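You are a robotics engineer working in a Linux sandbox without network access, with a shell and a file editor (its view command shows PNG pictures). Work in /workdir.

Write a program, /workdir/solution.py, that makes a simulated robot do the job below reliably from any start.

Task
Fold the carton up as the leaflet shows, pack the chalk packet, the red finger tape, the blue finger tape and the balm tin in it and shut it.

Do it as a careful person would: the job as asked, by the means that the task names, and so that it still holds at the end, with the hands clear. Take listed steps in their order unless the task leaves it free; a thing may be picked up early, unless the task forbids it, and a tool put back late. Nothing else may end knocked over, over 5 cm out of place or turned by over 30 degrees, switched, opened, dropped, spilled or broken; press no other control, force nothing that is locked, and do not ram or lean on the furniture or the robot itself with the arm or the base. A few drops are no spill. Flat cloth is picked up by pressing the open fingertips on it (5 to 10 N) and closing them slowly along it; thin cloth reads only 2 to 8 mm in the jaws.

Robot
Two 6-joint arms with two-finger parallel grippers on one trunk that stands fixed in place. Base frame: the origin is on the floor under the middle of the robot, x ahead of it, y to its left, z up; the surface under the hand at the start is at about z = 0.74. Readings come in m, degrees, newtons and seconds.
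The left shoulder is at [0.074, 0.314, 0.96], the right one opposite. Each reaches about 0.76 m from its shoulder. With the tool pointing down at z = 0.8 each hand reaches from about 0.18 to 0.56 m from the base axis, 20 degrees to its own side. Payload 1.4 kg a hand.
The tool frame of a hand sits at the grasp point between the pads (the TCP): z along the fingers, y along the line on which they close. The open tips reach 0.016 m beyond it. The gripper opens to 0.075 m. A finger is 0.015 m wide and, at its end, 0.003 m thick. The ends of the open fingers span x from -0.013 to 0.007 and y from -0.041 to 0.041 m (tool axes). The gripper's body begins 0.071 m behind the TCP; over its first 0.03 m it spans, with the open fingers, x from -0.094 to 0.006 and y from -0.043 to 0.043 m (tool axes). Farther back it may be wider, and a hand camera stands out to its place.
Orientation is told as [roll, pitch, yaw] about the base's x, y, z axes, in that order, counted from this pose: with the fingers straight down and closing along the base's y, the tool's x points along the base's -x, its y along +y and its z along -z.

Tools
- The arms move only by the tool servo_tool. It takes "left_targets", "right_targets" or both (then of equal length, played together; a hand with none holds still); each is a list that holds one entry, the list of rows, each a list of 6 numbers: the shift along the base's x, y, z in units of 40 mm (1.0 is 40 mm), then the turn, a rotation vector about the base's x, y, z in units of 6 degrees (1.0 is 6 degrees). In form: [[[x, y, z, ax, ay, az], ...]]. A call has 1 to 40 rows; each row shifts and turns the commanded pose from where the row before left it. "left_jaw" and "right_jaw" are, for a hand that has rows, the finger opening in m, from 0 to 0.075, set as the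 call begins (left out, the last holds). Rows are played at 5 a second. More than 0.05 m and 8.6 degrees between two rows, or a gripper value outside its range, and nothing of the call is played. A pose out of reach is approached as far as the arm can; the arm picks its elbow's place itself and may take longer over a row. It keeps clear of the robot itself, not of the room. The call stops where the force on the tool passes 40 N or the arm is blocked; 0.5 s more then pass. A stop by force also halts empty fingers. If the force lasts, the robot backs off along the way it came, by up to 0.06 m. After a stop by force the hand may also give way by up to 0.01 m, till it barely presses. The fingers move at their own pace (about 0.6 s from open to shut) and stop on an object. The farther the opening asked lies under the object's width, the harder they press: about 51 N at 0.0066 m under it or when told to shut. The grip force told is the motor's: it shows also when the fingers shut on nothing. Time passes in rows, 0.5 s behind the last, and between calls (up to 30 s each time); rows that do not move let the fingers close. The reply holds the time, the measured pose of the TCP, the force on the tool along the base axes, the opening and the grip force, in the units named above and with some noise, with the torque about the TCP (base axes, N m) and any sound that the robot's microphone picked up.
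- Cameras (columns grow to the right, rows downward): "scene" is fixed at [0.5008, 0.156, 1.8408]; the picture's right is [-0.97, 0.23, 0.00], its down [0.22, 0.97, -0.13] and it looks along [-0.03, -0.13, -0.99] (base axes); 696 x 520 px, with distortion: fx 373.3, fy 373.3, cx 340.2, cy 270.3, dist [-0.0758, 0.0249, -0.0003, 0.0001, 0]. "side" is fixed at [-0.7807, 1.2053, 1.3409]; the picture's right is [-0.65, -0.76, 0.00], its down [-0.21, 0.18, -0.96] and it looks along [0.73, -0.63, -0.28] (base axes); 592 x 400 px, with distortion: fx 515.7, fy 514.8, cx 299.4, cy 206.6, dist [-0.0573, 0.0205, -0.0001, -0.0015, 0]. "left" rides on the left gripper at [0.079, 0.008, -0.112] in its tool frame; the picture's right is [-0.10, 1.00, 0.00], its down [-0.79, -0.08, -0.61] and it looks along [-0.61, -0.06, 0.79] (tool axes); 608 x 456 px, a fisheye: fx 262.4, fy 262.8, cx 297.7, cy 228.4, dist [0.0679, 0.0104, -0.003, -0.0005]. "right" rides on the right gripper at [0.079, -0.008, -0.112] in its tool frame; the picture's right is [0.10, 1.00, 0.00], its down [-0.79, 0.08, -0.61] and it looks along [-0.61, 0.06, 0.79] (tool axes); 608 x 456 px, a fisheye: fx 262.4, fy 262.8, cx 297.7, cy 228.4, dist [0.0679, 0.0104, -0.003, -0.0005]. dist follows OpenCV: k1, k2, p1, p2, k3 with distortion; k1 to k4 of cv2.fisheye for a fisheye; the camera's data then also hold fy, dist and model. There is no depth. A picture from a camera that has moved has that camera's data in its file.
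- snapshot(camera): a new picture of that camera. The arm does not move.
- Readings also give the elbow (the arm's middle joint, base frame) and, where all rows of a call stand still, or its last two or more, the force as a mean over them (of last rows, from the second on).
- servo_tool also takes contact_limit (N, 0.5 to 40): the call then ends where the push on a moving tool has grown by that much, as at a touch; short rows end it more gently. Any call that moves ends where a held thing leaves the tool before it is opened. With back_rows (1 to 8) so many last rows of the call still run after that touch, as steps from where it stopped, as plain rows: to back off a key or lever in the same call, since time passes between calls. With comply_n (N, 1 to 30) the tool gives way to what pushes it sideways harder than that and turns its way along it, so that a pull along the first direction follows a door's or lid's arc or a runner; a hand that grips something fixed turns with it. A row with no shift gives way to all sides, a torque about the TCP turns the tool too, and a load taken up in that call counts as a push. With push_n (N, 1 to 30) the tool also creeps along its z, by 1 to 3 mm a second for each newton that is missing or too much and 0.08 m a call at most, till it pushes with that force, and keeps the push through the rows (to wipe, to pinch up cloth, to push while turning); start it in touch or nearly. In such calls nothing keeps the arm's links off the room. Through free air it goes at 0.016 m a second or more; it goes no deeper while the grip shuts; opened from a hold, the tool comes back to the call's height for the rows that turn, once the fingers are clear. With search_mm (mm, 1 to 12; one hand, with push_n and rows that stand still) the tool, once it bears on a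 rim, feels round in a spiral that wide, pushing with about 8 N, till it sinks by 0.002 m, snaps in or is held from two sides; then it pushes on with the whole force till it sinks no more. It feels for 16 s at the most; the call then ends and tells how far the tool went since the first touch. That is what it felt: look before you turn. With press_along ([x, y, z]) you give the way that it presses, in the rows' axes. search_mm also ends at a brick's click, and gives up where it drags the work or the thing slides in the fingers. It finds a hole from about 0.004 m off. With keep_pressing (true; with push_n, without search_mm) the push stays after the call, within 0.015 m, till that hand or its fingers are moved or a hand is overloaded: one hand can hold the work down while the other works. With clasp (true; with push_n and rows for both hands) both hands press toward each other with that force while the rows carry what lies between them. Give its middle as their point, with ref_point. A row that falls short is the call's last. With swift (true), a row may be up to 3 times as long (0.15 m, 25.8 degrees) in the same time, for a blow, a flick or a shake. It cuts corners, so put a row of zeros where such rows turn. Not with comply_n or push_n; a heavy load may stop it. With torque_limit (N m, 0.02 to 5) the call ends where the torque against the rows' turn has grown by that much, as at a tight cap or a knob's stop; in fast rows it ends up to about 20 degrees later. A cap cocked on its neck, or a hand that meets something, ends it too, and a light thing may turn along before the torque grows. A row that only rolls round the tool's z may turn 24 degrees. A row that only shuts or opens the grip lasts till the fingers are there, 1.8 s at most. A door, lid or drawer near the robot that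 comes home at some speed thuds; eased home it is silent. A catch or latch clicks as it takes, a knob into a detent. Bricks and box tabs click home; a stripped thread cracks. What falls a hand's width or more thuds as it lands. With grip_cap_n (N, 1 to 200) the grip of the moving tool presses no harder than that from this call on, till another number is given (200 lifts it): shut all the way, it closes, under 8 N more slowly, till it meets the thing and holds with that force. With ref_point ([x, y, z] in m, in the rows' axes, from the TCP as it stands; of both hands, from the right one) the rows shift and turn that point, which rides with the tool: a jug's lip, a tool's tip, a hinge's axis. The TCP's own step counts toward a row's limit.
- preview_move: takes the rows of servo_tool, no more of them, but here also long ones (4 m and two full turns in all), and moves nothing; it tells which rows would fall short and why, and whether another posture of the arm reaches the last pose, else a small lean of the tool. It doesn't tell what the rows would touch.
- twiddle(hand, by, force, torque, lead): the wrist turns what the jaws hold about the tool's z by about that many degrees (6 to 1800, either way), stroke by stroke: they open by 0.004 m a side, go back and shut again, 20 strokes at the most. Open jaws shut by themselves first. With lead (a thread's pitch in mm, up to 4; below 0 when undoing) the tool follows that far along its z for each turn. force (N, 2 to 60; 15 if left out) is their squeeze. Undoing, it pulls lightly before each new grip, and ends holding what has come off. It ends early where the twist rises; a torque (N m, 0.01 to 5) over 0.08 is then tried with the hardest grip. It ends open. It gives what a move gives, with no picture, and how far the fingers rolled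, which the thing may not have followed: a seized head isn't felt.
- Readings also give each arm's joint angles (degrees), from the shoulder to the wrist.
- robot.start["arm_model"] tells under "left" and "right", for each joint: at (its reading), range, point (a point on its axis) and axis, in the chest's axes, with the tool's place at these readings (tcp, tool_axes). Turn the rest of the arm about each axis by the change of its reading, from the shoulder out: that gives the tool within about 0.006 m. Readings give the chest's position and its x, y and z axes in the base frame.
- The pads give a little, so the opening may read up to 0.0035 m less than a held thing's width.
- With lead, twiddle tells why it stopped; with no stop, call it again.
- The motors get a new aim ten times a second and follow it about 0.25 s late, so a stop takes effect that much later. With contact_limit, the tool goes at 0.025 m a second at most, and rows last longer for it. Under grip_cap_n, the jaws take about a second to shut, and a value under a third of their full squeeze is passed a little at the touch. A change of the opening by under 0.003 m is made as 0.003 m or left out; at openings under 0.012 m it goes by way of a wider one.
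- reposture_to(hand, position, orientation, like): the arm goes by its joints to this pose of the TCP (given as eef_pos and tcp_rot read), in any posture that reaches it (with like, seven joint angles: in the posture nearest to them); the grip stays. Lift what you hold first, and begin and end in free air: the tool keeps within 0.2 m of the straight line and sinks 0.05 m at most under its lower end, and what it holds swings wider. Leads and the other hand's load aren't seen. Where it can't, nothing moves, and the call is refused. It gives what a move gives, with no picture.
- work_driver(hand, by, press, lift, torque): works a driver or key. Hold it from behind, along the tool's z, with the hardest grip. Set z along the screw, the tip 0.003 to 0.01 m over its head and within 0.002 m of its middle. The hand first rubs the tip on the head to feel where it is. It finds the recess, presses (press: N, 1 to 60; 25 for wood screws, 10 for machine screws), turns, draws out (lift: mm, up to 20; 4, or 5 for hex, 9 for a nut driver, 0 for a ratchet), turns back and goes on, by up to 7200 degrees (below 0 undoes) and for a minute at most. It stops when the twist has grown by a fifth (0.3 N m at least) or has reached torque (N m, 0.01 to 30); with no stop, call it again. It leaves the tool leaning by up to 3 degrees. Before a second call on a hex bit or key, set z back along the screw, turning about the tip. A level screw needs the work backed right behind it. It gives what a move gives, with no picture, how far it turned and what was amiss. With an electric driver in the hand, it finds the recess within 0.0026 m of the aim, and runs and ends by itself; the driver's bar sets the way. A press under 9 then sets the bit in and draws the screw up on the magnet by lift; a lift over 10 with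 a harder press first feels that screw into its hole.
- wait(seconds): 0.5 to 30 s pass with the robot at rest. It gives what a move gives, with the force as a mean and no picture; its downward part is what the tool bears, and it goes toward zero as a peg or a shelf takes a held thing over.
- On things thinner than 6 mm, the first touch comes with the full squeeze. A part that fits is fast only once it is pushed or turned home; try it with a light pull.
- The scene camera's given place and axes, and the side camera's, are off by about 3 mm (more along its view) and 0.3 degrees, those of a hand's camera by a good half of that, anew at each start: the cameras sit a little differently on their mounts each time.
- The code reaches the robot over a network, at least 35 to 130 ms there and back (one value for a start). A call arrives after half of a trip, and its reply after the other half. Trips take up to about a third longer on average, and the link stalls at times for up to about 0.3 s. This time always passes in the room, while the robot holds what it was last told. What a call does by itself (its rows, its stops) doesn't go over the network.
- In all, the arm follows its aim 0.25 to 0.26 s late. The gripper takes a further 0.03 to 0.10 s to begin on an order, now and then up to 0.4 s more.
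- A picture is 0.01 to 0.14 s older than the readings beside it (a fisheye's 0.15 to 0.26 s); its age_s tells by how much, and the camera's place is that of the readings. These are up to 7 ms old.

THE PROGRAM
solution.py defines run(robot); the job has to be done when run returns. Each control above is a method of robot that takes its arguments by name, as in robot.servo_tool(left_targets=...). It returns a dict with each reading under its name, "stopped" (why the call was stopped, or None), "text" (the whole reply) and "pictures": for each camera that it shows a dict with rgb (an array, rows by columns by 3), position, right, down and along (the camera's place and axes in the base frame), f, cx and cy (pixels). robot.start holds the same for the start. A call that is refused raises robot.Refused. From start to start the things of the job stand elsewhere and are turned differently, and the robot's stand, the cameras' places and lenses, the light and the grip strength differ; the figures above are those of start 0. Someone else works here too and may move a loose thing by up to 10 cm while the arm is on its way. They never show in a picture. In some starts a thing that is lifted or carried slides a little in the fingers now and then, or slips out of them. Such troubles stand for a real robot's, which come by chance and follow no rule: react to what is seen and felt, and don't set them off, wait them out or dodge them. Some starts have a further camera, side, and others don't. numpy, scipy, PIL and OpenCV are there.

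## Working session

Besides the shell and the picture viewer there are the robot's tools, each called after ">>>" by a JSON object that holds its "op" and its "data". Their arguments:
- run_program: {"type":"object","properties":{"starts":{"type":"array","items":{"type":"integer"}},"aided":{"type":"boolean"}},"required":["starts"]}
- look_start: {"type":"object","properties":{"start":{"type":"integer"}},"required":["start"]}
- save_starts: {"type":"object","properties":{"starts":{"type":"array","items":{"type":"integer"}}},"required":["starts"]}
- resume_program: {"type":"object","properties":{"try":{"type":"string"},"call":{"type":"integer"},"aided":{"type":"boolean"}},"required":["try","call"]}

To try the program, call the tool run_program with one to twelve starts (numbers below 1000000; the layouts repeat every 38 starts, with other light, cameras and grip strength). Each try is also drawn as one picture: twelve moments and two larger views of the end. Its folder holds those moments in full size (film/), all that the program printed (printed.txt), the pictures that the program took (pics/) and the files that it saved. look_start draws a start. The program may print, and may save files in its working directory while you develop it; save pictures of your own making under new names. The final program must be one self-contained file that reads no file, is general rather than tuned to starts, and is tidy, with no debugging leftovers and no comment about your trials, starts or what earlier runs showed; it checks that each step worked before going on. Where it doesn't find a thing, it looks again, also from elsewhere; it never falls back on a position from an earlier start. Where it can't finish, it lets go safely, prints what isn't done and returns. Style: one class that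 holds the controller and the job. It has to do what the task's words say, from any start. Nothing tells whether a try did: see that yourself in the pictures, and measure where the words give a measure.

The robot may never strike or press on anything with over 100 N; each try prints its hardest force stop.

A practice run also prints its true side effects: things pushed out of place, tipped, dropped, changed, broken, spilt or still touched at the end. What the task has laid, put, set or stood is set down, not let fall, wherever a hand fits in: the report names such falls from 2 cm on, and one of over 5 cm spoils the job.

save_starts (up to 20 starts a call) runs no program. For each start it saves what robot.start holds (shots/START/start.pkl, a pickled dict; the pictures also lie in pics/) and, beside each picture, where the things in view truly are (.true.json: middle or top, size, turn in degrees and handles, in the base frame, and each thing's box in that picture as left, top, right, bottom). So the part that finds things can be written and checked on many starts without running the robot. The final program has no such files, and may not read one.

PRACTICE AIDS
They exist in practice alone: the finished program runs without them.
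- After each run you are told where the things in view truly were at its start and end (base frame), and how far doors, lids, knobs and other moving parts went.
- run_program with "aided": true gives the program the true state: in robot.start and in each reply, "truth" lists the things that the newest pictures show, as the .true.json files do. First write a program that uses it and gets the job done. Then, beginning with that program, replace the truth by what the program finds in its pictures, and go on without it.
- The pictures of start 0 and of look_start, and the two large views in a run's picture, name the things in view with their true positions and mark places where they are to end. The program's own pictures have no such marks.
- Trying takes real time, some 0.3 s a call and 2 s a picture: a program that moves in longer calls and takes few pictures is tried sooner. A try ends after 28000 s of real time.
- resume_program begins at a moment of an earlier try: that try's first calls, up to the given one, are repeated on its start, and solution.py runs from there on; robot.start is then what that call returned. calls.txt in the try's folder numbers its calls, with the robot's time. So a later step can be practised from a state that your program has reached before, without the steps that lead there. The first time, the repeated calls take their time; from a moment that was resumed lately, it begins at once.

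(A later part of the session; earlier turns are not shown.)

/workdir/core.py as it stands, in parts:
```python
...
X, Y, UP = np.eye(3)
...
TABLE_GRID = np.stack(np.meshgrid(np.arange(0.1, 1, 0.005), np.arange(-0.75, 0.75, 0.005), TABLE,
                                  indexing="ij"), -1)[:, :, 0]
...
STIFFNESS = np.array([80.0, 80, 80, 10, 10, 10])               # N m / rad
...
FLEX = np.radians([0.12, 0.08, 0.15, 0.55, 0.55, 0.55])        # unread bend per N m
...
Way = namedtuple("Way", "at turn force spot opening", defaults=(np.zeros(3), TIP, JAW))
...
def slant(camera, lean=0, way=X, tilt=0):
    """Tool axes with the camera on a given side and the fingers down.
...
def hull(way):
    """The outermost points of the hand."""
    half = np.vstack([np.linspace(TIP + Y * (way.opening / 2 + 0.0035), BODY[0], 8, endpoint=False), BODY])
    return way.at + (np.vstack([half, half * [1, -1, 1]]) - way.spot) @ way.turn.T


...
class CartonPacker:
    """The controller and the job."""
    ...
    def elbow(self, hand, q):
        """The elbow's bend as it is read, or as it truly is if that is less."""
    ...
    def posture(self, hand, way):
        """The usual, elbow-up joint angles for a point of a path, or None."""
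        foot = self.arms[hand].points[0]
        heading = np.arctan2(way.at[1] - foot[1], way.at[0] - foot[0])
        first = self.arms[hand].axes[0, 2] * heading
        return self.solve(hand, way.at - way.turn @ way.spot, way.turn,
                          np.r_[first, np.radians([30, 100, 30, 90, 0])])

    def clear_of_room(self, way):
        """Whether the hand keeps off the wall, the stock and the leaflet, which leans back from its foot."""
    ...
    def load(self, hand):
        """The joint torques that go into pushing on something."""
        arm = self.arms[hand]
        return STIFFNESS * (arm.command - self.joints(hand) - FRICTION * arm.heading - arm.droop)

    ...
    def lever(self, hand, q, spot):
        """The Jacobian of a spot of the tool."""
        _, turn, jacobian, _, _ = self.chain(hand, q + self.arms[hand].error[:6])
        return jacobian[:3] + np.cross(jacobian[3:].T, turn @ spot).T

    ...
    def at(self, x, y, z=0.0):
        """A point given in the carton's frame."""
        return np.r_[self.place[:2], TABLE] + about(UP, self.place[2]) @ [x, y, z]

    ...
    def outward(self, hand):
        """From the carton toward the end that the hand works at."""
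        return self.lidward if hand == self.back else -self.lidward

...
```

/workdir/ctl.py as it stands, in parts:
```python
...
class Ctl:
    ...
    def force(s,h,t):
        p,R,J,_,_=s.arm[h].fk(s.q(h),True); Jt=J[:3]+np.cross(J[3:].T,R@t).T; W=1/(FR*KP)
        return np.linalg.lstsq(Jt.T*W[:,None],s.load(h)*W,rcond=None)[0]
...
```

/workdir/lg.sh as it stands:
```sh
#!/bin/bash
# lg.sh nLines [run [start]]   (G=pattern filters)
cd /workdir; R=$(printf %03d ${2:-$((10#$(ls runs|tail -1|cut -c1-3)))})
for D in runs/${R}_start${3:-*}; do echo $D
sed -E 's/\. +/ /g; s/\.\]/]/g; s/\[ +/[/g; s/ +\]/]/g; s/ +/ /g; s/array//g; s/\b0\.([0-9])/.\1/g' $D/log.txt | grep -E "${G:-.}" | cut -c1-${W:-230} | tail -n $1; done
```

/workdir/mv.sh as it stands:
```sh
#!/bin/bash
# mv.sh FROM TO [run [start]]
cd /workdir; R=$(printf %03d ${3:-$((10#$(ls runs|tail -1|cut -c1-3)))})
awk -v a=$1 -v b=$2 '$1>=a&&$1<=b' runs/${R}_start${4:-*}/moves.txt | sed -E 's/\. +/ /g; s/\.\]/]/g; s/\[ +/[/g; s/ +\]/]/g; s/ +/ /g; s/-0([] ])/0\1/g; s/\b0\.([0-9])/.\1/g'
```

```bash
cd /workdir; G='FAULT|STOP|EXC|####.*(shut|wing|flap|back)' ./lg.sh 30 151 301; echo; awk '/#### crease_wing/{p=1} p' runs/151_start303/log.txt | sed -E 's/\. +/ /g; s/ +/ /g' | cut -c1-170 | head -90
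```

```text
runs/151_start301
643 !! FAULT OutOfReach('the work is too far for the left hand') [('act', 1310), ('f', 2004), ('start_ear', 1335), ('choose', 589)] 
669 !! STOP stopped in row 4 (left hand): the force on the tool passed its limit at 40 N (the readings are from after the stop); the commanded pose is now the measured one
669 !! FAULT Stopped('stopped in row 4 (left hand): the force on the tool passed its limit at 40 N (the readings are from after the stop); the commanded pose is now the measured one') [('drag', 1148), ('move', 672), ('play', 1984)
719 !! FAULT OutOfReach('the work is too far for the left hand') [('act', 1310), ('f', 2004), ('start_ear', 1335), ('choose', 589)] 
983 #### crease_wing -1 t=1062 real=1005
1063 #### crease_wing 1 t=1139 real=1088
1134 #### crease_flap t=1213 real=1164
1232 #### fold_back t=1316 real=1267
1498 #### shut t=1638 real=1553
1509 !! FAULT OutOfReach('the work is too far for the left hand') [('act', 1841), ('f', 2004), ('close_lid', 1865), ('hold', 1084), ('choose', 589)] 
1518 !! FAULT OutOfReach('the work is too far for the left hand') [('act', 1841), ('f', 2004), ('close_lid', 1865), ('hold', 1084), ('choose', 589)] 
1527 !! FAULT OutOfReach('the work is too far for the left hand') [('act', 1841), ('f', 2004), ('close_lid', 1865), ('hold', 1084), ('choose', 589)] 
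1536 !! FAULT OutOfReach('the work is too far for the left hand') [('act', 1841), ('f', 2004), ('close_lid', 1865), ('hold', 1084), ('choose', 589)] 
1545 !! FAULT OutOfReach('the work is too far for the left hand') [('act', 1841), ('f', 2004), ('close_lid', 1865), ('hold', 1084), ('choose', 589)] 
1554 EXC [('logged', 1977), ('f', 2004), ('shut', 1845), ('persist', 483)] Fault('the lid does not stay shut')

1043 #### crease_wing -1 t=1082 real=1062
1048 ri [0.416 0.056] 178.8 q=0.83 e=[ 0.1 3.1 -0.2]
1050 > start_fold right 0.0 0.0
1074 ri [0.411 0.056] 177.2 q=0.78 e=[ 1.8 -0 0.2] lw=19/22
1081 > swing right 19.397 168.0 14.0
1121 ri [0.411 0.056] 177.3 q=0.71 e=[1.7 0.1 0.3] lbe=94/88 lw=96/95
1121 #### crease_wing 1 t=1154 real=1138
1126 ri [0.41 0.058] 177.3 q=0.74 e=[1.1 1.9 0.3] lbe=94/88
1130 > start_fold right 0.0 0.0
1130 !! FAULT OutOfReach('the work is too near for the right hand') [('act', 1511), ('f', 2004), ('start_fold', 1194)] 
1134 #### bring t=1172 real=1153
1139 le [0.408 0.054] 177.0 q=0.62 e=[-1.4 -1.4 0 ]
1166 le [0.461 0.055] 181.1 q=0.62 e=[-0.6 -1.8 -0.9] lw=96/75
1171 ri [0.463 0.058] 181.3 q=0.69 e=[ 2 0.9 -0.7] rw=4/0
1173 > start_fold right 3.546 1.0
1194 ri [0.466 0.059] 181.8 q=0.72 e=[ 3.4 0.5 -0.2] rw=25/22 lw=95/75
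1201 > swing right 24.556 168.0 14.0
1235 ri [0.465 0.059] 181.7 q=0.63 e=[ 2.9 0.7 -0.3] rw=97/96 lw=95/75
1235 #### bring t=1275 real=1259
1242 le [0.464 0.059] 182.0 q=0.58 e=[1.6 0.6 0 ]
1263 le [0.421 0.058] 179.6 q=0.58 e=[ 0.4 0.7 -0.4]
1263 #### crease_flap t=1311 real=1291
1268 ri [0.421 0.057] 179.3 q=0.83 e=[ 1 -0.3 -0.7]
1270 > start_fold right 0.0 0.0
1294 ri [0.42 0.061] 179.5 q=0.78 e=[-0.7 -1.1 -0.5] f=30/25 lw=95/75
1301 > swing right 29.846 112.0
1327 ri [0.419 0.061] 179.8 q=0.77 e=[-1.2 -1.1 -0.2] f=60/57 lw=94/75
1327 #### fold_back t=1375 real=1353
1332 ri [0.419 0.059] 179.7 q=0.61 e=[-1.3 -3.5 -0.3] lw=94/75
1341 > lift_lid
1358 ri [0.42 0.056] 179.6 q=0.71 e=[-0.5 -5.8 -0.4] bw=17/16
1358 > push_back_wall
1396 ri [0.418 0.062] 180.4 q=0.73 e=[-2 0.3 0.4] bw=33/34
1396 #### pack_item chalk packet t=1474 real=1476
1409 le [0.42 0.059] 179.7 q=0.70 e=[ 0.3 -2.6 -0.3]
1409 item chal 0.00 None 
1414 item chal 0.91 [ 0.713 0.282 348 ] e=[-2 3.] z=0.752 tilt=0
1414 > set_aside chalk packet
1416 > carry chalk packet
1440 le [0.418 0.059] 179.6 q=0.73 e=[-1.8 -3 -0.4]
1440 item chal 0.00 None 
1445 item chal 0.92 [0.481 0.333 4 ] e=[-0 2.] z=0.752 tilt=0
1447 > carry chalk packet
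1471 le [0.42 0.061] 179.7 q=0.71 e=[ 0.2 -0.8 -0.3]
1471 item chal 0.89 [0.379 0.029 0 ] e=[ 0 -1.] z=0.755 tilt=0
1471 #### pack_item red finger tape t=1549 real=1541
1476 le [0.42 0.061] 179.9 q=0.74 e=[ 0.2 -0.9 -0.1]
1476 item red 0.00 None 
1481 item red 0.88 [0.58 0.364 0 ] e=[-0 2.] z=0.75 tilt=0
1483 > carry red finger tape
1507 le [0.421 0.062] 179.9 q=0.71 e=[ 1.1 -0.3 -0.1]
1507 item red 0.95 [0.463 0.028 0 ] e=[ 2 -1.] z=0.753 tilt=0
1507 #### pack_item blue finger tape t=1586 real=1569
1518 ri [0.418 0.064] 179.4 q=0.66 e=[-2 2.1 -0.6]
1518 item blue 0.00 None 
1527 item blue 0.86 [ 0.651 -0.414 0 ] e=[-3 -1.] z=0.75 tilt=0
1529 > carry blue finger tape
1554 ri [0.421 0.061] 179.3 q=0.69 e=[ 0.5 -0.9 -0.7]
1554 item blue 0.84 [0.384 0.104 0 ] e=[2 1.] z=0.753 tilt=0
1554 #### pack_item balm tin t=1643 real=1610
1559 ri [0.421 0.061] 179.3 q=0.71 e=[ 0.6 -0.9 -0.7]
1559 item balm 0.00 None 
1568 item balm 0.85 [ 0.42 -0.342 0 ] e=[-0 -2.] z=0.75 tilt=0
1574 > carry balm tin
1599 ri [0.424 0.062] 178.6 q=0.64 e=[ 3.8 -0.4 -1.4]
1599 item balm 0.80 [0.465 0.095 0 ] e=[5 1.] z=0.753 tilt=0
1599 #### shut t=1688 real=1643
1610 le [0.419 0.059] 179.8 q=0.74 e=[-0.8 -2.6 -0.2] f=48/54 rw=98/90
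1610 > close_lid
1620 ~ bw=34 f=54 
1631 ~ l=-1 f=54 lw=75 rw=90 
1636 ~ l=1 f=54 lw=75 rw=90 
1641 ~ l=3 f=54 lw=75 rw=90 
1646 ~ l=4 f=54 lw=75 rw=90 
1651 ~ l=6 f=54 lw=75 rw=90 
1656 ~ l=17 f=54 lw=75 rw=90 
1659 ~ bw=90 l=32 f=54 lw=75 rw=90 
1664 ~ bw=90 l=41 lw=75 rw=90 
1669 ~ bw=91 l=41 lw=75 rw=90 
1674 ~ bw=91 l=42 lw=75 rw=90 
1679 ~ bw=91 l=42 lw=76 rw=90 
1684 ~ bw=91 l=42 lw=76 rw=90 
1689 ~ bw=91 l=41 lw=76 rw=90 
1694 ~ bw=91 l=41 lw=76 rw=90 
1698 ~ bw=91 l=41 lw=76 rw=90 
1702 ~ bw=91 l=41 lw=76 rw=90 
1702 !! FAULT Fault('the lid is caught') [('act', 1841), ('f', 2004), ('close_lid', 1883)] 
1719 le [0.419 0.059] 179.8 q=0.67 e=[-0.9 -3.1 -0.2] bw=37/46 l=32 rw=98/90
1719 > close_lid
1729 ~ bw=46 
```

```bash
cd /workdir && ./mv.sh 1110 1166 151 303; sed -n 1,140p src/a_head.py
```

```text
1110 r [-71 248 18] err [-.6 -2.7 -4.1] dr [0 0 0] F [-4 0 -3] w 74.9 g .0
1112 r [-68 248 13] err [.9 -2.9 -2.5] dr [0 0 0] F [-3 0 -3] w 74.9 g .3
1114 r [-67 248 10] err [2.9 -3.3 .9] dr [0 -1 0] F [-2 0 -14] w 74.9 g .0
1116 r [-104 248 79] err [-.2 -3.4 -2.8] dr [-1 0 0] F [0 0 1] w 74.9 g .1
1119 r [-49 271 90] err [-1.1 -.8 -.2] dr [0 1 0] F [0 0 -1] w 74.9 g .0
1124 r [50 271 92] err [.3 -1.5 1.7] dr [0 0 0] F [0 0 -3] w 74.9 g .0
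1128 l [1 163 94] err [-1.7 -.7 -3.5] dr [0 1 0] F [0 0 -1] w .0 g 28.7
1130 l [135 -276 142] err [-2 -.4 2] dr [0 0 0] F [0 0 -1] w .0 g 28.2
1132 r [48 271 133] err [1.6 .6 3.2] dr [0 0 0] F [0 0 -2] w 74.9 g .1
1134 r [102 403 141] err [-.2 .4 1.4] dr [0 0 0] F [0 0 -1] w 74.9 g .1
1137 l [1 -60 91] err [-1.2 .2 .9] dr [0 0 0] F [0 0 0] w 74.9 g .0
1143 l [-27 -60 80] err [-1.3 .1 2.5] dr [0 0 0] F [0 0 0] w .0 g 41.6
1145 l [-27 -60 7] err [-1.3 -.3 1.4] dr [0 0 0] F [0 0 1] w .0 g 42.3
1147 r [-37 191 70] err [.7 -1.2 2.5] dr [0 -1 0] F [-1 0 0] w .0 g 43.8
1149 r [-38 189 10] err [2 .4 3.7] dr [0 -1 0] F [-1 0 0] w .0 g 43.5
1151 l [-29 -60 4] err [.4 .4 .6] dr [0 -1 0] F [0 0 -11] w .0 g 42.1
1151 r [-37 190 5] err [.8 -.4 1.8] dr [0 -1 0] F [0 0 -11] w .0 g 43.0
1153 l [-85 -68 4] err [9.5 2 .9] dr [1 -3 0] F [5 0 -11] w .0 g 42.1
1153 r [-88 187 6] err [-8.2 -2.2 2.6] dr [-1 2 0] F [7 1 -14] w .0 g 43.2
1155 l [-87 -68 4] err [12 1.9 1.4] dr [1 -3 0] F [3 0 -11] w .0 g 41.8
1155 r [-88 186 5] err [-7.7 -2 1.8] dr [-1 2 0] F [8 1 -14] w .0 g 43.5
1157 l [-89 -68 5] err [13.9 1.8 2] dr [1 -3 0] F [1 -1 -12] w .0 g 42.1
1157 r [-90 186 5] err [-5.9 -2.1 1.7] dr [-1 1 0] F [9 1 -13] w .0 g 43.4
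1159 l [-91 -67 6] err [16.3 .6 2.7] dr [0 -4 0] F [-2 -1 -12] w .0 g 41.7
1159 r [-136 181 6] err [40 .7 2.8] dr [1 -8 -1] F [6 1 -8] w .0 g 43.5
1161 l [-46 -62 75] err [-2.8 1 -6.8] dr [0 1 0] F [0 0 2] w .0 g 41.9
1161 r [-82 189 73] err [-.2 -.2 -6.6] dr [0 0 0] F [0 0 2] w .0 g 43.2
1164 l [5 -61 85] err [-5.1 .6 -4.6] dr [0 1 0] F [0 0 2] w 74.9 g .0
"""Folds a flat mailer carton, packs four small things into it and shuts it."""
import re
from collections import namedtuple
from itertools import product
from types import SimpleNamespace

import cv2
import numpy as np
from scipy.optimize import least_squares
from scipy.spatial import KDTree
from scipy.spatial.transform import Rotation

HANDS = {"left": 1, "right": -1}       # and the sign of y on their side
X, Y, UP = np.eye(3)
DEGREE = np.pi / 180
TABLE = 0.74
TABLE_MIDDLE = np.array([0.5, 0.05])   # of the part that is searched
TABLE_GRID = np.stack(np.meshgrid(np.arange(0.1, 1, 0.005), np.arange(-0.75, 0.75, 0.005), TABLE,
                                  indexing="ij"), -1)[:, :, 0]
STOCK_HEIGHT = 0.104                   # of the boxes that stand at the back of the table
HOME = np.array([0.29, 0.34, 0.88])    # where the left hand waits; the right one opposite
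TIP = np.array([0, 0, 0.016])          # the fingertips, in the tool frame
JAW = 0.075                            # the widest opening
DOWN = np.diag([-1.0, 1.0, -1.0])      # the tool's axes at roll = pitch = yaw = 0

# The arms: which of the told joints move, and how these give way.
JOINTS = [0, 1, 3, 4, 5, 6]
STIFFNESS = np.array([80.0, 80, 80, 10, 10, 10])               # N m / rad
FRICTION = np.radians([0.33, 1.15, 0.95, 0.9, 0.75, 0.62])       # lag behind the command
FLEX = np.radians([0.12, 0.08, 0.15, 0.55, 0.55, 0.55])        # unread bend per N m
TRUE_POSTURE = np.radians([0, 35, 85, 60, 90, 0])              # where the read TCP is right, whatever the joints' zeros
STRAIGHT_ELBOW = np.radians(18)                                # the arm shakes when it is straighter
GRIPPER_CORNERS = np.array([[-0.044, 0.075, -0.09], [-0.044, -0.075, -0.09], [0.1, 0, -0.12]])
BODY = np.array([[-0.094, 0.043, -0.071], [-0.094, 0, -0.071], [-0.044, 0.062, -0.09], [0.1, 0.018, -0.12], [-0.044, 0.04, -0.24]])
CHEST_FRONT, CHEST_MARGIN = 0.15, 0.01
LINK_MASS = np.array([1.3, 1.0, 0.45, 0.4, 0.7])
# Likely size of an arm's errors: joint zeros, sag, shift and tilt against the scene camera, link lengths, camera mount.
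ARM_ERROR = np.r_[np.radians([0.8, 0.8, 0.8, 3, 2, 3]), np.radians([0.1, 0.2, 0.5, 0.5]), [0.007, 0.007, 0.004],
                  np.radians([0.4] * 2), [0.006] * 2, [0.0015] * 3]

SIGHTS = 24                            # views from which these are learnt
UNEXPLAINED = np.repeat([0.0008, 0.2 * DEGREE], 3)             # what is left of them in a view
FAIR_FIT = 0.43                        # the least share of the carton's rims that a view must bear out

# A point of a path: the tool's `spot` is `at` a place, the tool has the axes `turn`
# and pushes there with `force`. Its fingers are at most `opening` apart.
Way = namedtuple("Way", "at turn force spot opening", defaults=(np.zeros(3), TIP, JAW))


class Fault(Exception):
    """A step did not go as planned."""


class Stopped(Fault):
    """The robot has stopped a move."""


class OutOfReach(Fault):
    """The work would have to lie farther ahead by `shift`, or nearer if that is negative."""

    def __init__(self, hand, shift):
        super().__init__(f"the work is too {'near' if shift > 0 else 'far'} for the {hand} hand")
        self.shift = shift


def sin(degrees):
    return np.sin(np.radians(degrees))


def cos(degrees):
    return np.cos(np.radians(degrees))


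def unit(vector):
    return np.asarray(vector, float) / np.linalg.norm(vector)


def wrap(degrees):
    return (degrees + 180) % 360 - 180


def spin(vector):
    """The rotation matrix of a rotation vector."""
    return Rotation.from_rotvec(vector).as_matrix()


def about(axis, degrees):
    return spin(unit(axis) * np.radians(degrees))


def between(a, b):
    """The rotation vector that turns the axes a into the axes b."""
    return Rotation.from_matrix(b @ a.T).as_rotvec()


def square(matrix):
    """The nearest rotation matrix."""
    u, _, v = np.linalg.svd(matrix)
    return u @ v


def slant(camera, lean=0, way=X, tilt=0):
    """Tool axes with the camera on a given side and the fingers down.

    The fingers then swing toward `way` by `tilt`, and away from the camera's side by `lean`.
    """
    z = unit(way * sin(tilt) - UP * cos(tilt))
    x = unit(camera - z * (z @ camera))
    return about(np.cross(UP, camera), lean) @ np.stack([x, np.cross(z, x), z], 1)


def finger(turn, side, opening):
    """In the tool frame, the tip of the finger that lies toward `side`."""
    return TIP + Y * np.sign(turn[:, 1] @ side) * opening / 2


def hull(way):
    """The outermost points of the hand."""
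    half = np.vstack([np.linspace(TIP + Y * (way.opening / 2 + 0.0035), BODY[0], 8, endpoint=False), BODY])
    return way.at + (np.vstack([half, half * [1, -1, 1]]) - way.spot) @ way.turn.T


def raised(way, level):
    """The way, without its push, lifted till no part of the hand is under the level."""
    way = Way(way.at, way.turn, spot=way.spot)
    return way._replace(at=way.at + UP * max(0, level - hull(way)[:, 2].min()))


def rising(out, angle):
    """The direction of card that lay along `out` and is folded up by the angle."""
    return out * cos(angle) + UP * sin(angle)
```

```bash
cd /workdir && ls runs/151_start301/st_*.pkl | tail -3; G='survey|foot|calibrated' ./lg.sh 8 151 301; cat > t1.py <<'E'
import pickle,sys,numpy as np
from core import *
np.set_printoptions(precision=3,suppress=True,linewidth=200)
import __main__
class R:
    class Refused(Exception): pass
    def preview_move(s,**k): return {'text':''}
d=pickle.load(open('runs/151_start301/st_1498.pkl','rb'))
c=CartonPacker.__new__(CartonPacker); c.__dict__.update(d); c.robot=R()
print(c.place,c.near,c.front,c.bench,c.edge,c.foot,c.wall)
hand=c.front
for x in (-.055,-.03,0,.03):
 for lean in (0,10,20,-10):
  turn=slant(c.robotward,lean,-c.outward(hand),55)
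  way=Way(c.at(x*c.near,-.079,.053),turn,-20*UP-3*c.outward(hand))
  q=c.posture(hand,way)
  if q is None: print(x,lean,None); continue
  arm=c.arms[hand]
  command=q+way.force@c.lever(hand,q,way.spot)*(1/STIFFNESS+FLEX)
  print(x,lean,np.degrees(q).round(),round(np.degrees(c.elbow(hand,q))),c.clear_of_room(way),np.degrees(np.minimum(command-arm.limits[:,0],arm.limits[:,1]-command)).round())
print(np.degrees(c.arms[hand].limits))
S=TABLE_GRID[c.stock]; print(len(S),S.min(0),S.max(0))
import cv2
im=np.zeros((*c.stock.shape,3),np.uint8); im[c.stock]=255
for p in c.leaflet:
    i=np.rint((p-TABLE_GRID[0,0])[:2]/.005).astype(int); im[i[0],i[1]]=(0,0,255)
for p in hull(Way(c.at(-.055*c.near,-.079,.053),slant(c.robotward,0,-c.outward(hand),55))):
    i=np.rint((p-TABLE_GRID[0,0])[:2]/.005).astype(int); im[i[0],i[1]]=(0,255,0)
cv2.imwrite('v.png',cv2.resize(im[::-1,::-1],None,fx=3,fy=3,interpolation=0))
E
python3 t1.py
```

```text
runs/151_start301/st_1457.pkl
runs/151_start301/st_1498.pkl
runs/151_start301/st_1558.pkl
runs/151_start301
8 survey [.453 .138 180.497] off [13.554 4.443] edge .205 wall -.495 {'chal': ([.47, .4 , 56]), 'red ': ([.38, .51, 0]), 'blue': ([.59, -.36, 0]), 'balm': ([.65, -.21, 0])}
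8 foot .610 bench [.41 .055 180] [.385 .055 180]
128 calibrated left True [-.2 -.7 1 .1 -.2 .5] [10.9 4.7 -1.8 1.9 .9 -2.5]
252 calibrated right True [-.3 .3 .3 -1.3 -1.7 -.5] [13.2 4.7 -5.3 2.2 -.3 -3.1]
[  0.399   0.052 178.179] 1 left [  0.41    0.055 180.   ] 0.2050000000000001 0.6100000000000004 -0.4949999999999998
-0.055 0 [ 4. 52. 89. 37. 35.  3.] 87 False [153.  60.  83.  56.  50. 117.]
-0.055 10 [ 4. 46. 99. 22. 35.  3.] 98 False [153.  66.  72.  67.  50. 117.]
-0.055 20 [  4.  41. 109.   7.  36.   3.] 108 False [153.  71.  62.  78.  49. 117.]
-0.055 -10 [ 4. 59. 77. 52. 35.  2.] 75 False [153.  53.  78.  45.  50. 116.]
-0.03 0 [ 4. 48. 97. 32. 35.  3.] 96 True [153.  65.  75.  60.  50. 117.]
-0.03 10 [  4.  42. 107.  18.  35.   3.] 106 True [153.  70.  65.  71.  50. 117.]
-0.03 20 [  4.  38. 117.   3.  36.   3.] 115 True [153.  75.  55.  82.  49. 117.]
-0.03 -10 [ 4. 54. 87. 46. 35.  3.] 85 True [153.  58.  86.  50.  50. 117.]
0 0 [  4.  43. 107.  27.  35.   3.] 106 True [153.  70.  66.  65.  50. 117.]
0 10 [  4.  38. 116.  13.  35.   3.] 115 True [153.  75.  56.  76.  50. 117.]
0 20 [  4.  33. 125.  -2.  36.   3.] 124 True [153.  80.  47.  86.  49. 117.]
0 -10 [ 4. 49. 97. 41. 35.  3.] 96 True [153.  64.  76.  56.  50. 117.]
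0.03 0 [  4.  39. 116.  22.  35.   3.] 115 True [153.  75.  57.  70.  50. 117.]
0.03 10 [  4.  33. 125.   9.  36.   3.] 123 True [153.  80.  48.  80.  50. 117.]
0.03 20 [  5.  30. 133.  -6.  36.   4.] 132 True [153.  84.  39.  86.  49. 118.]
0.03 -10 [  4.  45. 107.  36.  35.   3.] 106 True [153.  69.  66.  61.  50. 117.]
[[-148.  173.]
 [ -88.  118.]
 [   2.  175.]
 [ -88.   88.]
 [   2.  178.]
 [-118.  118.]]
4081 [ 0.54  -0.475  0.74 ] [0.875 0.745 0.74 ]
```

View /workdir/v.png

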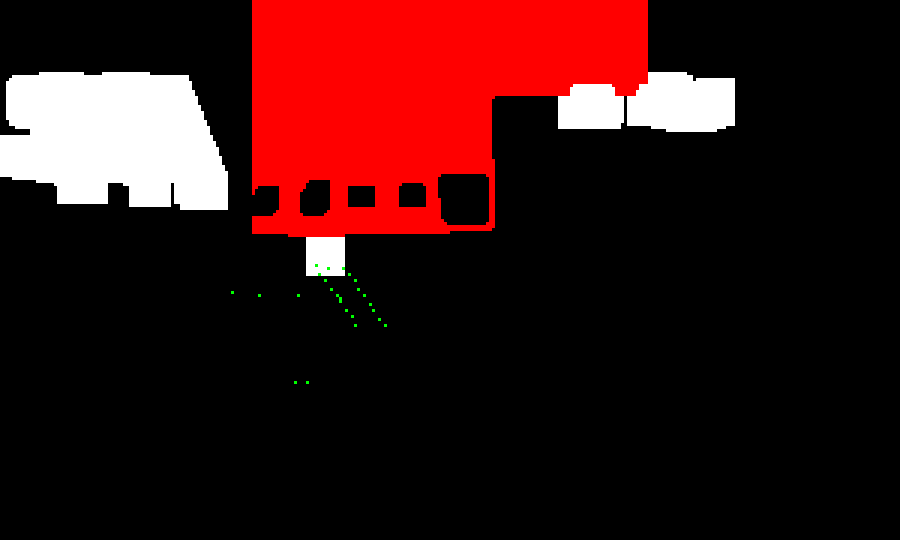

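```bash
cd /workdir && grep -n -B3 -A22 "self.stock" src/d_see.py | head -110
```

```text
157-        paper = patches(shrunk(grown(paper, 7), 7), 40, 5)
158-        hidden = white & ~paper         # by an arm, in one of the views
159-        black = np.all([chart([view], "black") | hidden for view in views], 0) & chart(views, "black") & ~self.covered()
160:        self.stock = grown(shrunk(grown(black & (x > self.edge + 0.35) & (y > self.wall + 0.03), 5), 11), 13)
161-        self.leaflet = TABLE_GRID[paper]
162-        ahead = self.leaflet[:, 0]
163-        self.foot = np.percentile(ahead[ahead < ahead.min() + 0.04], 5) if len(ahead) else np.inf
164-
165-    def plan_work(self):
166-        """Choose where the carton is folded, with its lid to the nearer side, and which hand takes which end."""
167-        lid_left = cos(self.place[2]) > 0
168-        self.front, self.back = ("right", "left") if lid_left else ("left", "right")
169-        self.near = -1 if lid_left else 1       # the side of the carton's own x that faces the robot
170-        y = max(-0.055, self.wall + 0.44) if lid_left else max(0.055, self.wall + 0.535)
171-        self.bench = np.array([max(np.clip(self.foot - 0.145, 0.395, 0.41), self.edge + 0.07), y, 0 if lid_left else 180])
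172-        self.first_bench = np.r_[max(np.clip(self.foot - 0.165, 0.35, 0.385), self.edge + 0.04), self.bench[1:]]
173-
174-    def viewpoint(self, hand, spread, high):
175-        """A pose, drawn at random, from which the hand sees the blank: all of it from high up, or as at work."""
176-        side, homeward = HANDS[hand], self.homeward(hand, self.at(0, 0.07))
177-        for _ in range(100):
178-            x, y, z, roll, lean, tilt = spread.uniform([-0.1, -0.08, 0.06, -25, 0, -25], [0.11, 0.22, 0.13, 115, 30, 45])
179-            point, camera = np.r_[self.bench[:2] + [x, side * y], TABLE], about(UP, -side * roll) @ -X
180-            if high:
181-                camera = about(UP, roll - 45) @ homeward
182-                point, z, lean, tilt = self.at(0, 0.07) + camera * (0.1 + x) + homeward * y / 2, 0.2, lean / 2, tilt / 2
```

View /workdir/runs/151_start301/film.png

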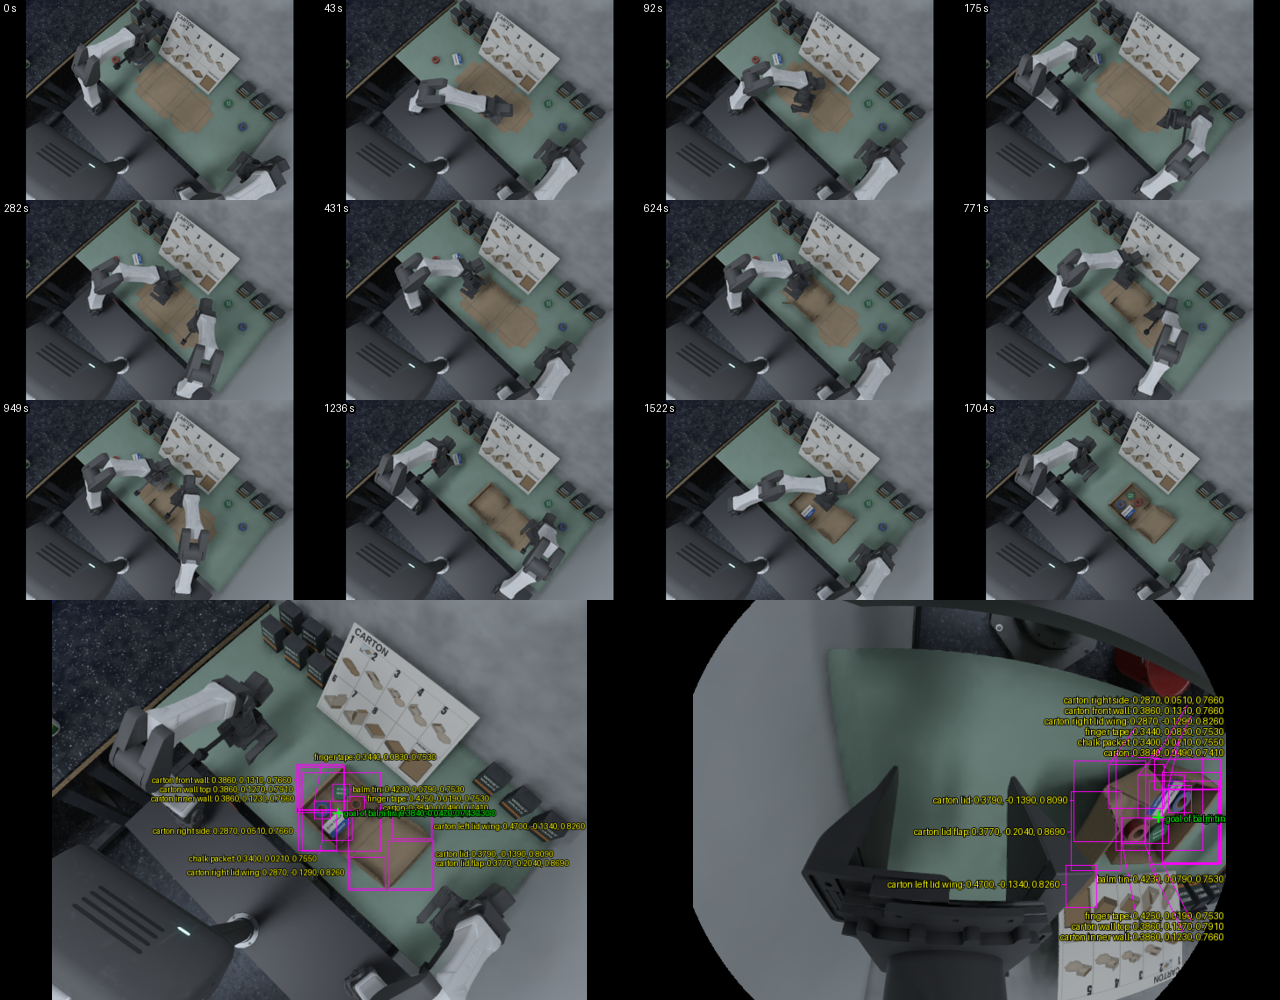

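```bash
cd /workdir && sed -n 112,164p src/d_see.py; grep -n -A22 "^def likeness" src/*.py; grep -n -A14 "^def chart" src/*.py; grep -n -A26 "def get_bearings" src/d_see.py; ls runs/151_start301/p000*.png; python3 - <<'E'
import cv2,glob,numpy as np
fs=sorted(glob.glob('/workdir/runs/151_start301/p000*sc.png'))
cv2.imwrite('/workdir/v.png',np.hstack([cv2.imread(f) for f in ['/workdir/runs/151_start301/pics/000_scene.png']+fs if cv2.imread(f) is not None]))
E
```

```text
    def find_carton(self, views, guesses, headings):
        """The carton's place in the scene camera's views, and the best of the guesses of its folds."""
        found = [(*match(view, card_solids(folds), "table", TABLE_MIDDLE, (0.25, 0.35), headings, 0.008), view, folds)
                 for view in views for folds in guesses]
        score, place, view, folds = max(found, key=lambda entry: entry[0])
        if score < 0.5:
            raise Fault("the carton is not to be seen")
        return self.fit(view, place, folds, [0, 0, 0.02, 5, 5], (6, 3, 2))[0], folds

    def find_item(self, view, name, centre, span, cell):
        """The item's place, if the view shows it within the span of the centre."""
        item = ITEMS[name]
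        score, place = match(view, item.solids, "ground", centre, span,
                             [0] if item.round else np.arange(0, 360, 10), cell, item.height)
        if score > 0.6:
            return match(view, item.solids, "ground", place, 3 * cell,
                         place[2] + ([0] if item.round else np.arange(-8, 9, 2)), cell / 2, item.height)
        return 0, None

    def find_items(self, views, names):
        for name in names:
            score, place = max((self.find_item(view, name, TABLE_MIDDLE, (0.36, 0.62), 0.003) for view in views),
                               key=lambda entry: entry[0])
            if score > 0.65:
                self.items[name] = place

    def covered(self):
        """Where on the table's grid the items lie."""
        cells = np.zeros(TABLE_GRID.shape[:2], bool)
        for name, place in self.items.items():
            cells |= np.linalg.norm(TABLE_GRID[..., :2] - place[:2], axis=2) < ITEMS[name].radius + 0.012
        return cells

    def survey(self):
        """Find the blank, the things, the table's near edge, the wall on the right, the leaflet and the stock."""
        views = self.overview()
        self.place = self.find_carton(views, [self.folds], np.arange(0, 360, 4))[0]
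        self.find_items(views, ITEMS)
        table, card, white = (chart(views, kind) for kind in ("table", "card", "white"))
        self.ground = patches(grown(table | card | self.covered(), 3), 19, 19)
        x, y = TABLE_GRID[..., 0], TABLE_GRID[..., 1]
        table = patches(table & self.ground, 7, 7)
        self.edge = np.percentile(np.where(table, x, 1).min(0)[abs(y[0]) < 0.55], 12) - 0.005
        self.wall = np.percentile(np.where(table, y, 0).min(1)[abs(x[:, 0] - self.edge - 0.22) < 0.2], 15) - 0.005
        paper = white & ~self.ground & (x > self.place[0] + 0.14) & (abs(y) < 0.33)
        paper = patches(shrunk(grown(paper, 7), 7), 40, 5)
        hidden = white & ~paper         # by an arm, in one of the views
        black = np.all([chart([view], "black") | hidden for view in views], 0) & chart(views, "black") & ~self.covered()
        self.stock = grown(shrunk(grown(black & (x > self.edge + 0.35) & (y > self.wall + 0.03), 5), 11), 13)
        self.leaflet = TABLE_GRID[paper]
        ahead = self.leaflet[:, 0]
        self.foot = np.percentile(ahead[ahead < ahead.min() + 0.04], 5) if len(ahead) else np.inf

src/a_shape.py:180:def likeness(colour, kind):
src/a_shape.py-181-    """How much, from 0 to 1, colours look like a kind of surface."""
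src/a_shape.py-182-    red, blue, bright = colour
src/a_shape.py-183-    if kind == "ground":
src/a_shape.py-184-        return np.maximum(likeness(colour, "table"), likeness(colour, "card"))
src/a_shape.py-185-    if kind == "black":
src/a_shape.py-186-        return ramp(bright + 0.25 * likeness(colour, "table"), -0.25, -0.45) * (bright > -5)
src/a_shape.py-187-    return ramp(bright, -1.7, -1.4) * {
src/a_shape.py-188-        "table": lambda: ramp(abs(red), 0.11, 0.07) * ramp(abs(blue), 0.11, 0.07),
src/a_shape.py-189-        "card": lambda: ramp(warmth(colour), 0.45, 0.7) * ramp(blue + 0.15 * red, 0.05, 0.01),
src/a_shape.py-190-        "white": lambda: ramp(abs(red - 0.16), 0.1, 0.06) * ramp(blue, 0, 0.04) * ramp(bright, -0.7, -0.45),
src/a_shape.py-191-        "blue": lambda: ramp(blue - red, 0.17, 0.33),
src/a_shape.py-192-        "red": lambda: ramp(red, 0.3, 0.5) * ramp(blue + 0.15 * red, 0.01, 0.05),
src/a_shape.py-193-        "green": lambda: ramp(red, -0.1, -0.2) * ramp(blue, -0.02, -0.07),
src/a_shape.py-194-    }[kind]()
src/a_shape.py-195-
src/a_shape.py-196-
src/a_shape.py-197-def chart(views, kind):
src/a_shape.py-198-    """Where on the table's grid any of the views shows a kind of surface."""
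src/a_shape.py-199-    return np.max([cv2.blur(likeness(read(view, project(view, TABLE_GRID)), kind), (3, 3)) for view in views], 0) > 0.6
src/a_shape.py-200-
src/a_shape.py-201-
src/a_shape.py-202-def grown(mask, cells):
src/a_shape.py:197:def chart(views, kind):
src/a_shape.py-198-    """Where on the table's grid any of the views shows a kind of surface."""
src/a_shape.py-199-    return np.max([cv2.blur(likeness(read(view, project(view, TABLE_GRID)), kind), (3, 3)) for view in views], 0) > 0.6
src/a_shape.py-200-
src/a_shape.py-201-
src/a_shape.py-202-def grown(mask, cells):
src/a_shape.py-203-    return cv2.dilate(mask.astype(np.uint8), np.ones((cells, cells))) > 0
src/a_shape.py-204-
src/a_shape.py-205-
src/a_shape.py-206-def shrunk(mask, cells):
src/a_shape.py-207-    return ~grown(~mask, cells)
src/a_shape.py-208-
src/a_shape.py-209-
src/a_shape.py-210-def patches(mask, width, depth):
src/a_shape.py-211-    """Those connected patches of a mask on the table's grid that hold a block of this size, in cells."""
220:    def get_bearings(self):
221-        def learn(attempt):
222-            self.survey()
223-            self.plan_work()
224-            for hand in list(unlearnt):
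225-                if self.calibrate(hand, np.random.default_rng(attempt)):
226-                    unlearnt.remove(hand)
227-                self.withdraw(hand)
228-                self.ground |= chart([self.view(hand)], "table")
229-
230-        unlearnt = list(HANDS)
231-        self.persist("the cameras do not agree on where the carton is", lambda: None, lambda: not unlearnt, learn, 3)
runs/151_start301/p0004sc.png
runs/151_start301/p0008sc.png
```

View /workdir/v.png

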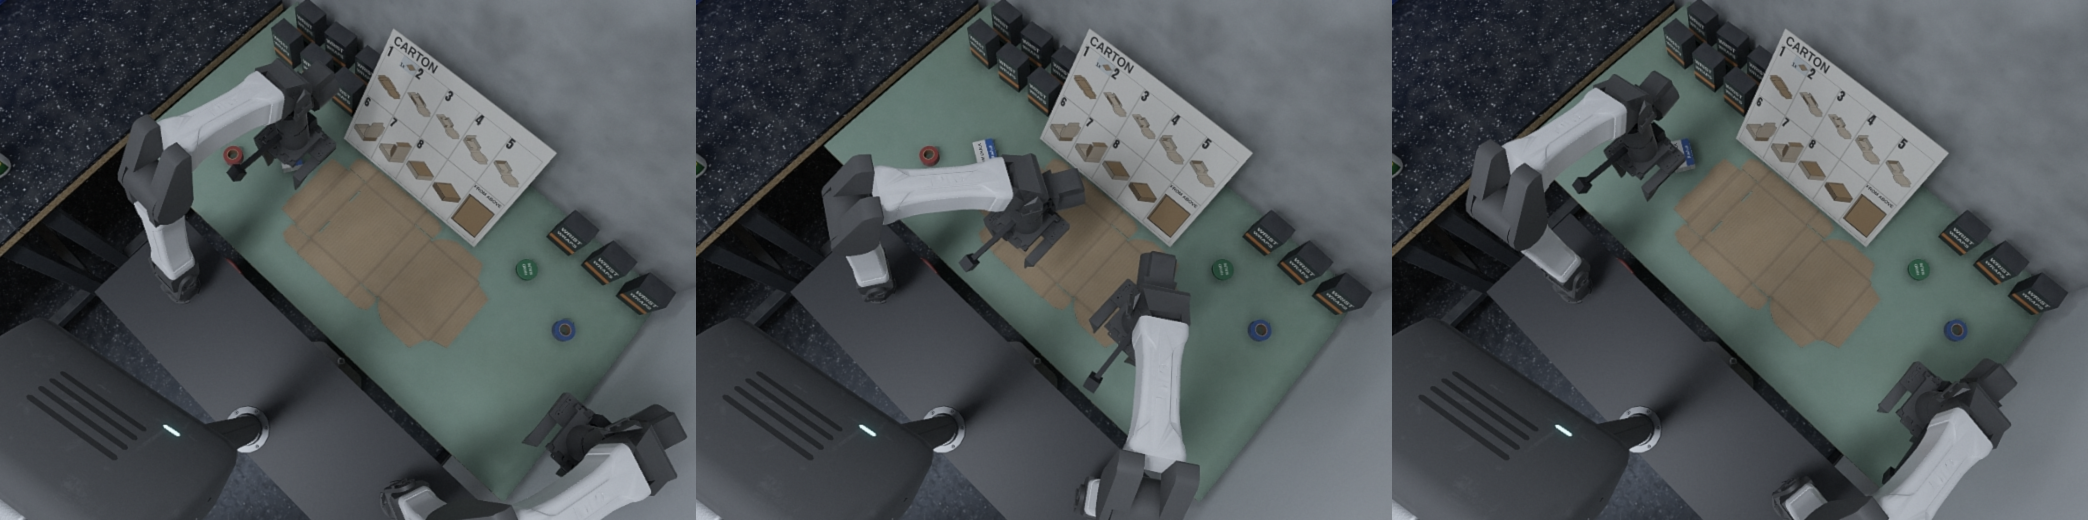

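```bash
cd /workdir && cat sub.py; cat mk.sh; grep -n -A16 "def overview" src/d_see.py; grep -n -A50 "def note" src/d_see.py; ls *.py | tr '\n' ' '
```

```text
def sub(f,a,b,n=1):
    f='/workdir/src/'+f if not f.startswith('/') else f
    s=open(f).read(); assert s.count(a)>=1,(f,a); assert n==0 or s.count(a)==1,('many',a); open(f,'w').write(s.replace(a,b))
def between(f,a,b,new):
    f='/workdir/src/'+f if not f.startswith('/') else f
    s=open(f).read(); i=s.index(a); j=s.index(b,i+1) if b else len(s); open(f,'w').write(s[:i]+new+s[j:])
export OMP_NUM_THREADS=1 OPENBLAS_NUM_THREADS=1; python3 mock.py $@ | grep -v "^Trying" | sed -E 's/make_room://g; s/the //g; s/FAULT //g; s/\((cha|red|blu|bal) (5|8|17|20|26|35|44)\) ?//g; s/ [0-9]+s / /' | sed -E "s/[a-z_]+:table -0.00[34] ?//g" | grep -vE "^[0-9]+: $" | cut -c1-${W:-230}
101:    def overview(self):
102-        """Two views of the scene camera; the arms hide different parts of the table in them."""
103-        views = []
104-        for aside in 0.13, HOME[1]:
105-            for hand in HANDS:
106-                self.rise(hand, TABLE + 0.19)
107-            self.move({hand: Way(np.r_[HOME[0], aside * side, TABLE + 0.19], DOWN) for hand, side in HANDS.items()},
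108-                      step=0.03, degrees=7)
109-            views.append(self.view("scene"))
110-        return views
111-
112-    def find_carton(self, views, guesses, headings):
113-        """The carton's place in the scene camera's views, and the best of the guesses of its folds."""
114-        found = [(*match(view, card_solids(folds), "table", TABLE_MIDDLE, (0.25, 0.35), headings, 0.008), view, folds)
115-                 for view in views for folds in guesses]
116-        score, place, view, folds = max(found, key=lambda entry: entry[0])
117-        if score < 0.5:
68:    def note(self, view, unsure):
69-        """Take the carton's place and folds from a hand's view; `unsure` gives spans for folds that have changed."""
70-        def carried(roots):
71-            return [part for part in PARTS if any(hangs_on(part, root) for root in roots)]
72-
73-        def sought(place, folds):
74-            view.eye, view.axes = camera
75-            place, folds, _ = self.fit(view, place, folds, [0.001, 0.2, 0.015, 4, 2], (16, 10, 6, 3), sure)
76-            for number, spans in enumerate(searches):
77-                later = carried([part for others in searches[number + 1:] for part in others])
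78-                folds = self.find_folds(view, place, folds, spans, [part for part in carried(spans) if part not in later])
79-            view.eye, view.axes = camera
80-            place, folds, share = self.fit(view, place, folds, [0.001, 0.2, 0.005, 1, 4], (6, 4, 3, 2))
81-            return share - 0.08 * (np.linalg.norm((place - self.place)[:2]) > 0.04), place, folds, view.eye, view.axes
82-
83-        # Two folds in a row are sought together; otherwise each by itself, from the base outward.
84-        searches = [unsure] if len(unsure) == 2 else [{part: span} for part, span in unsure.items()]
85-        sure = [part for part in PARTS if part not in carried(unsure)]
86-        guesses = [self.folds] + [{**self.folds, **{part: np.interp(share, [0, 1], span) for part, span in unsure.items()}}
87-                                  for share in (0.25, 0.45, 0.65) if unsure]
88-        camera, headings = (view.eye, view.axes), self.place[2] + np.arange(-36, 37, 3)
89-        best = sought(self.place, self.folds)
90-        for guess in guesses:
91-            if best[0] < FAIR_FIT + 0.14:
92-                view.eye, view.axes = camera
93-                place = match(view, card_solids(guess), "table", self.place, 0.14, headings, 0.004)[1]
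94-                best = max(best, sought(place, guess), key=lambda entry: entry[0])
95-        self.misses = self.misses + 1 if best[0] < FAIR_FIT else 0
96-        if self.misses:
97-            self.place, self.folds = self.find_carton(self.overview(), guesses, headings)
98-            raise Fault("the carton does not look as expected")
99-        _, self.place, self.folds, view.eye, view.axes = best
100-
101-    def overview(self):
102-        """Two views of the scene camera; the arms hide different parts of the table in them."""
103-        views = []
104-        for aside in 0.13, HOME[1]:
105-            for hand in HANDS:
106-                self.rise(hand, TABLE + 0.19)
107-            self.move({hand: Way(np.r_[HOME[0], aside * side, TABLE + 0.19], DOWN) for hand, side in HANDS.items()},
108-                      step=0.03, degrees=7)
109-            views.append(self.view("scene"))
110-        return views
111-
112-    def find_carton(self, views, guesses, headings):
113-        """The carton's place in the scene camera's views, and the best of the guesses of its folds."""
114-        found = [(*match(view, card_solids(folds), "table", TABLE_MIDDLE, (0.25, 0.35), headings, 0.008), view, folds)
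115-                 for view in views for folds in guesses]
116-        score, place, view, folds = max(found, key=lambda entry: entry[0])
117-        if score < 0.5:
118-            raise Fault("the carton is not to be seen")
an.py build.py cal1.py cal2.py cal3.py cal4.py cam.py clean_146plus.py core.py core_new.py ctl.py dbg.py dev.py devtail.py dn.py e.py e1.py ed.py edge.py es.py fit0.py fs1.py fs2.py good_150.py jb.py jl.py kin.py lag.py mock.py mont.py off.py pe.py pn.py pv.py rd.py sf.py sh1.py sides.py sm.py sol_new.py solution.py stops.py sub.py summ.py sv.py sv2.py sv3.py t1.py t2.py t3.py t5.py tab.py tc.py tq.py tr.py vq.py vq2.py vq3.py vt.py vt2.py vt3.py x_extra.py 
```

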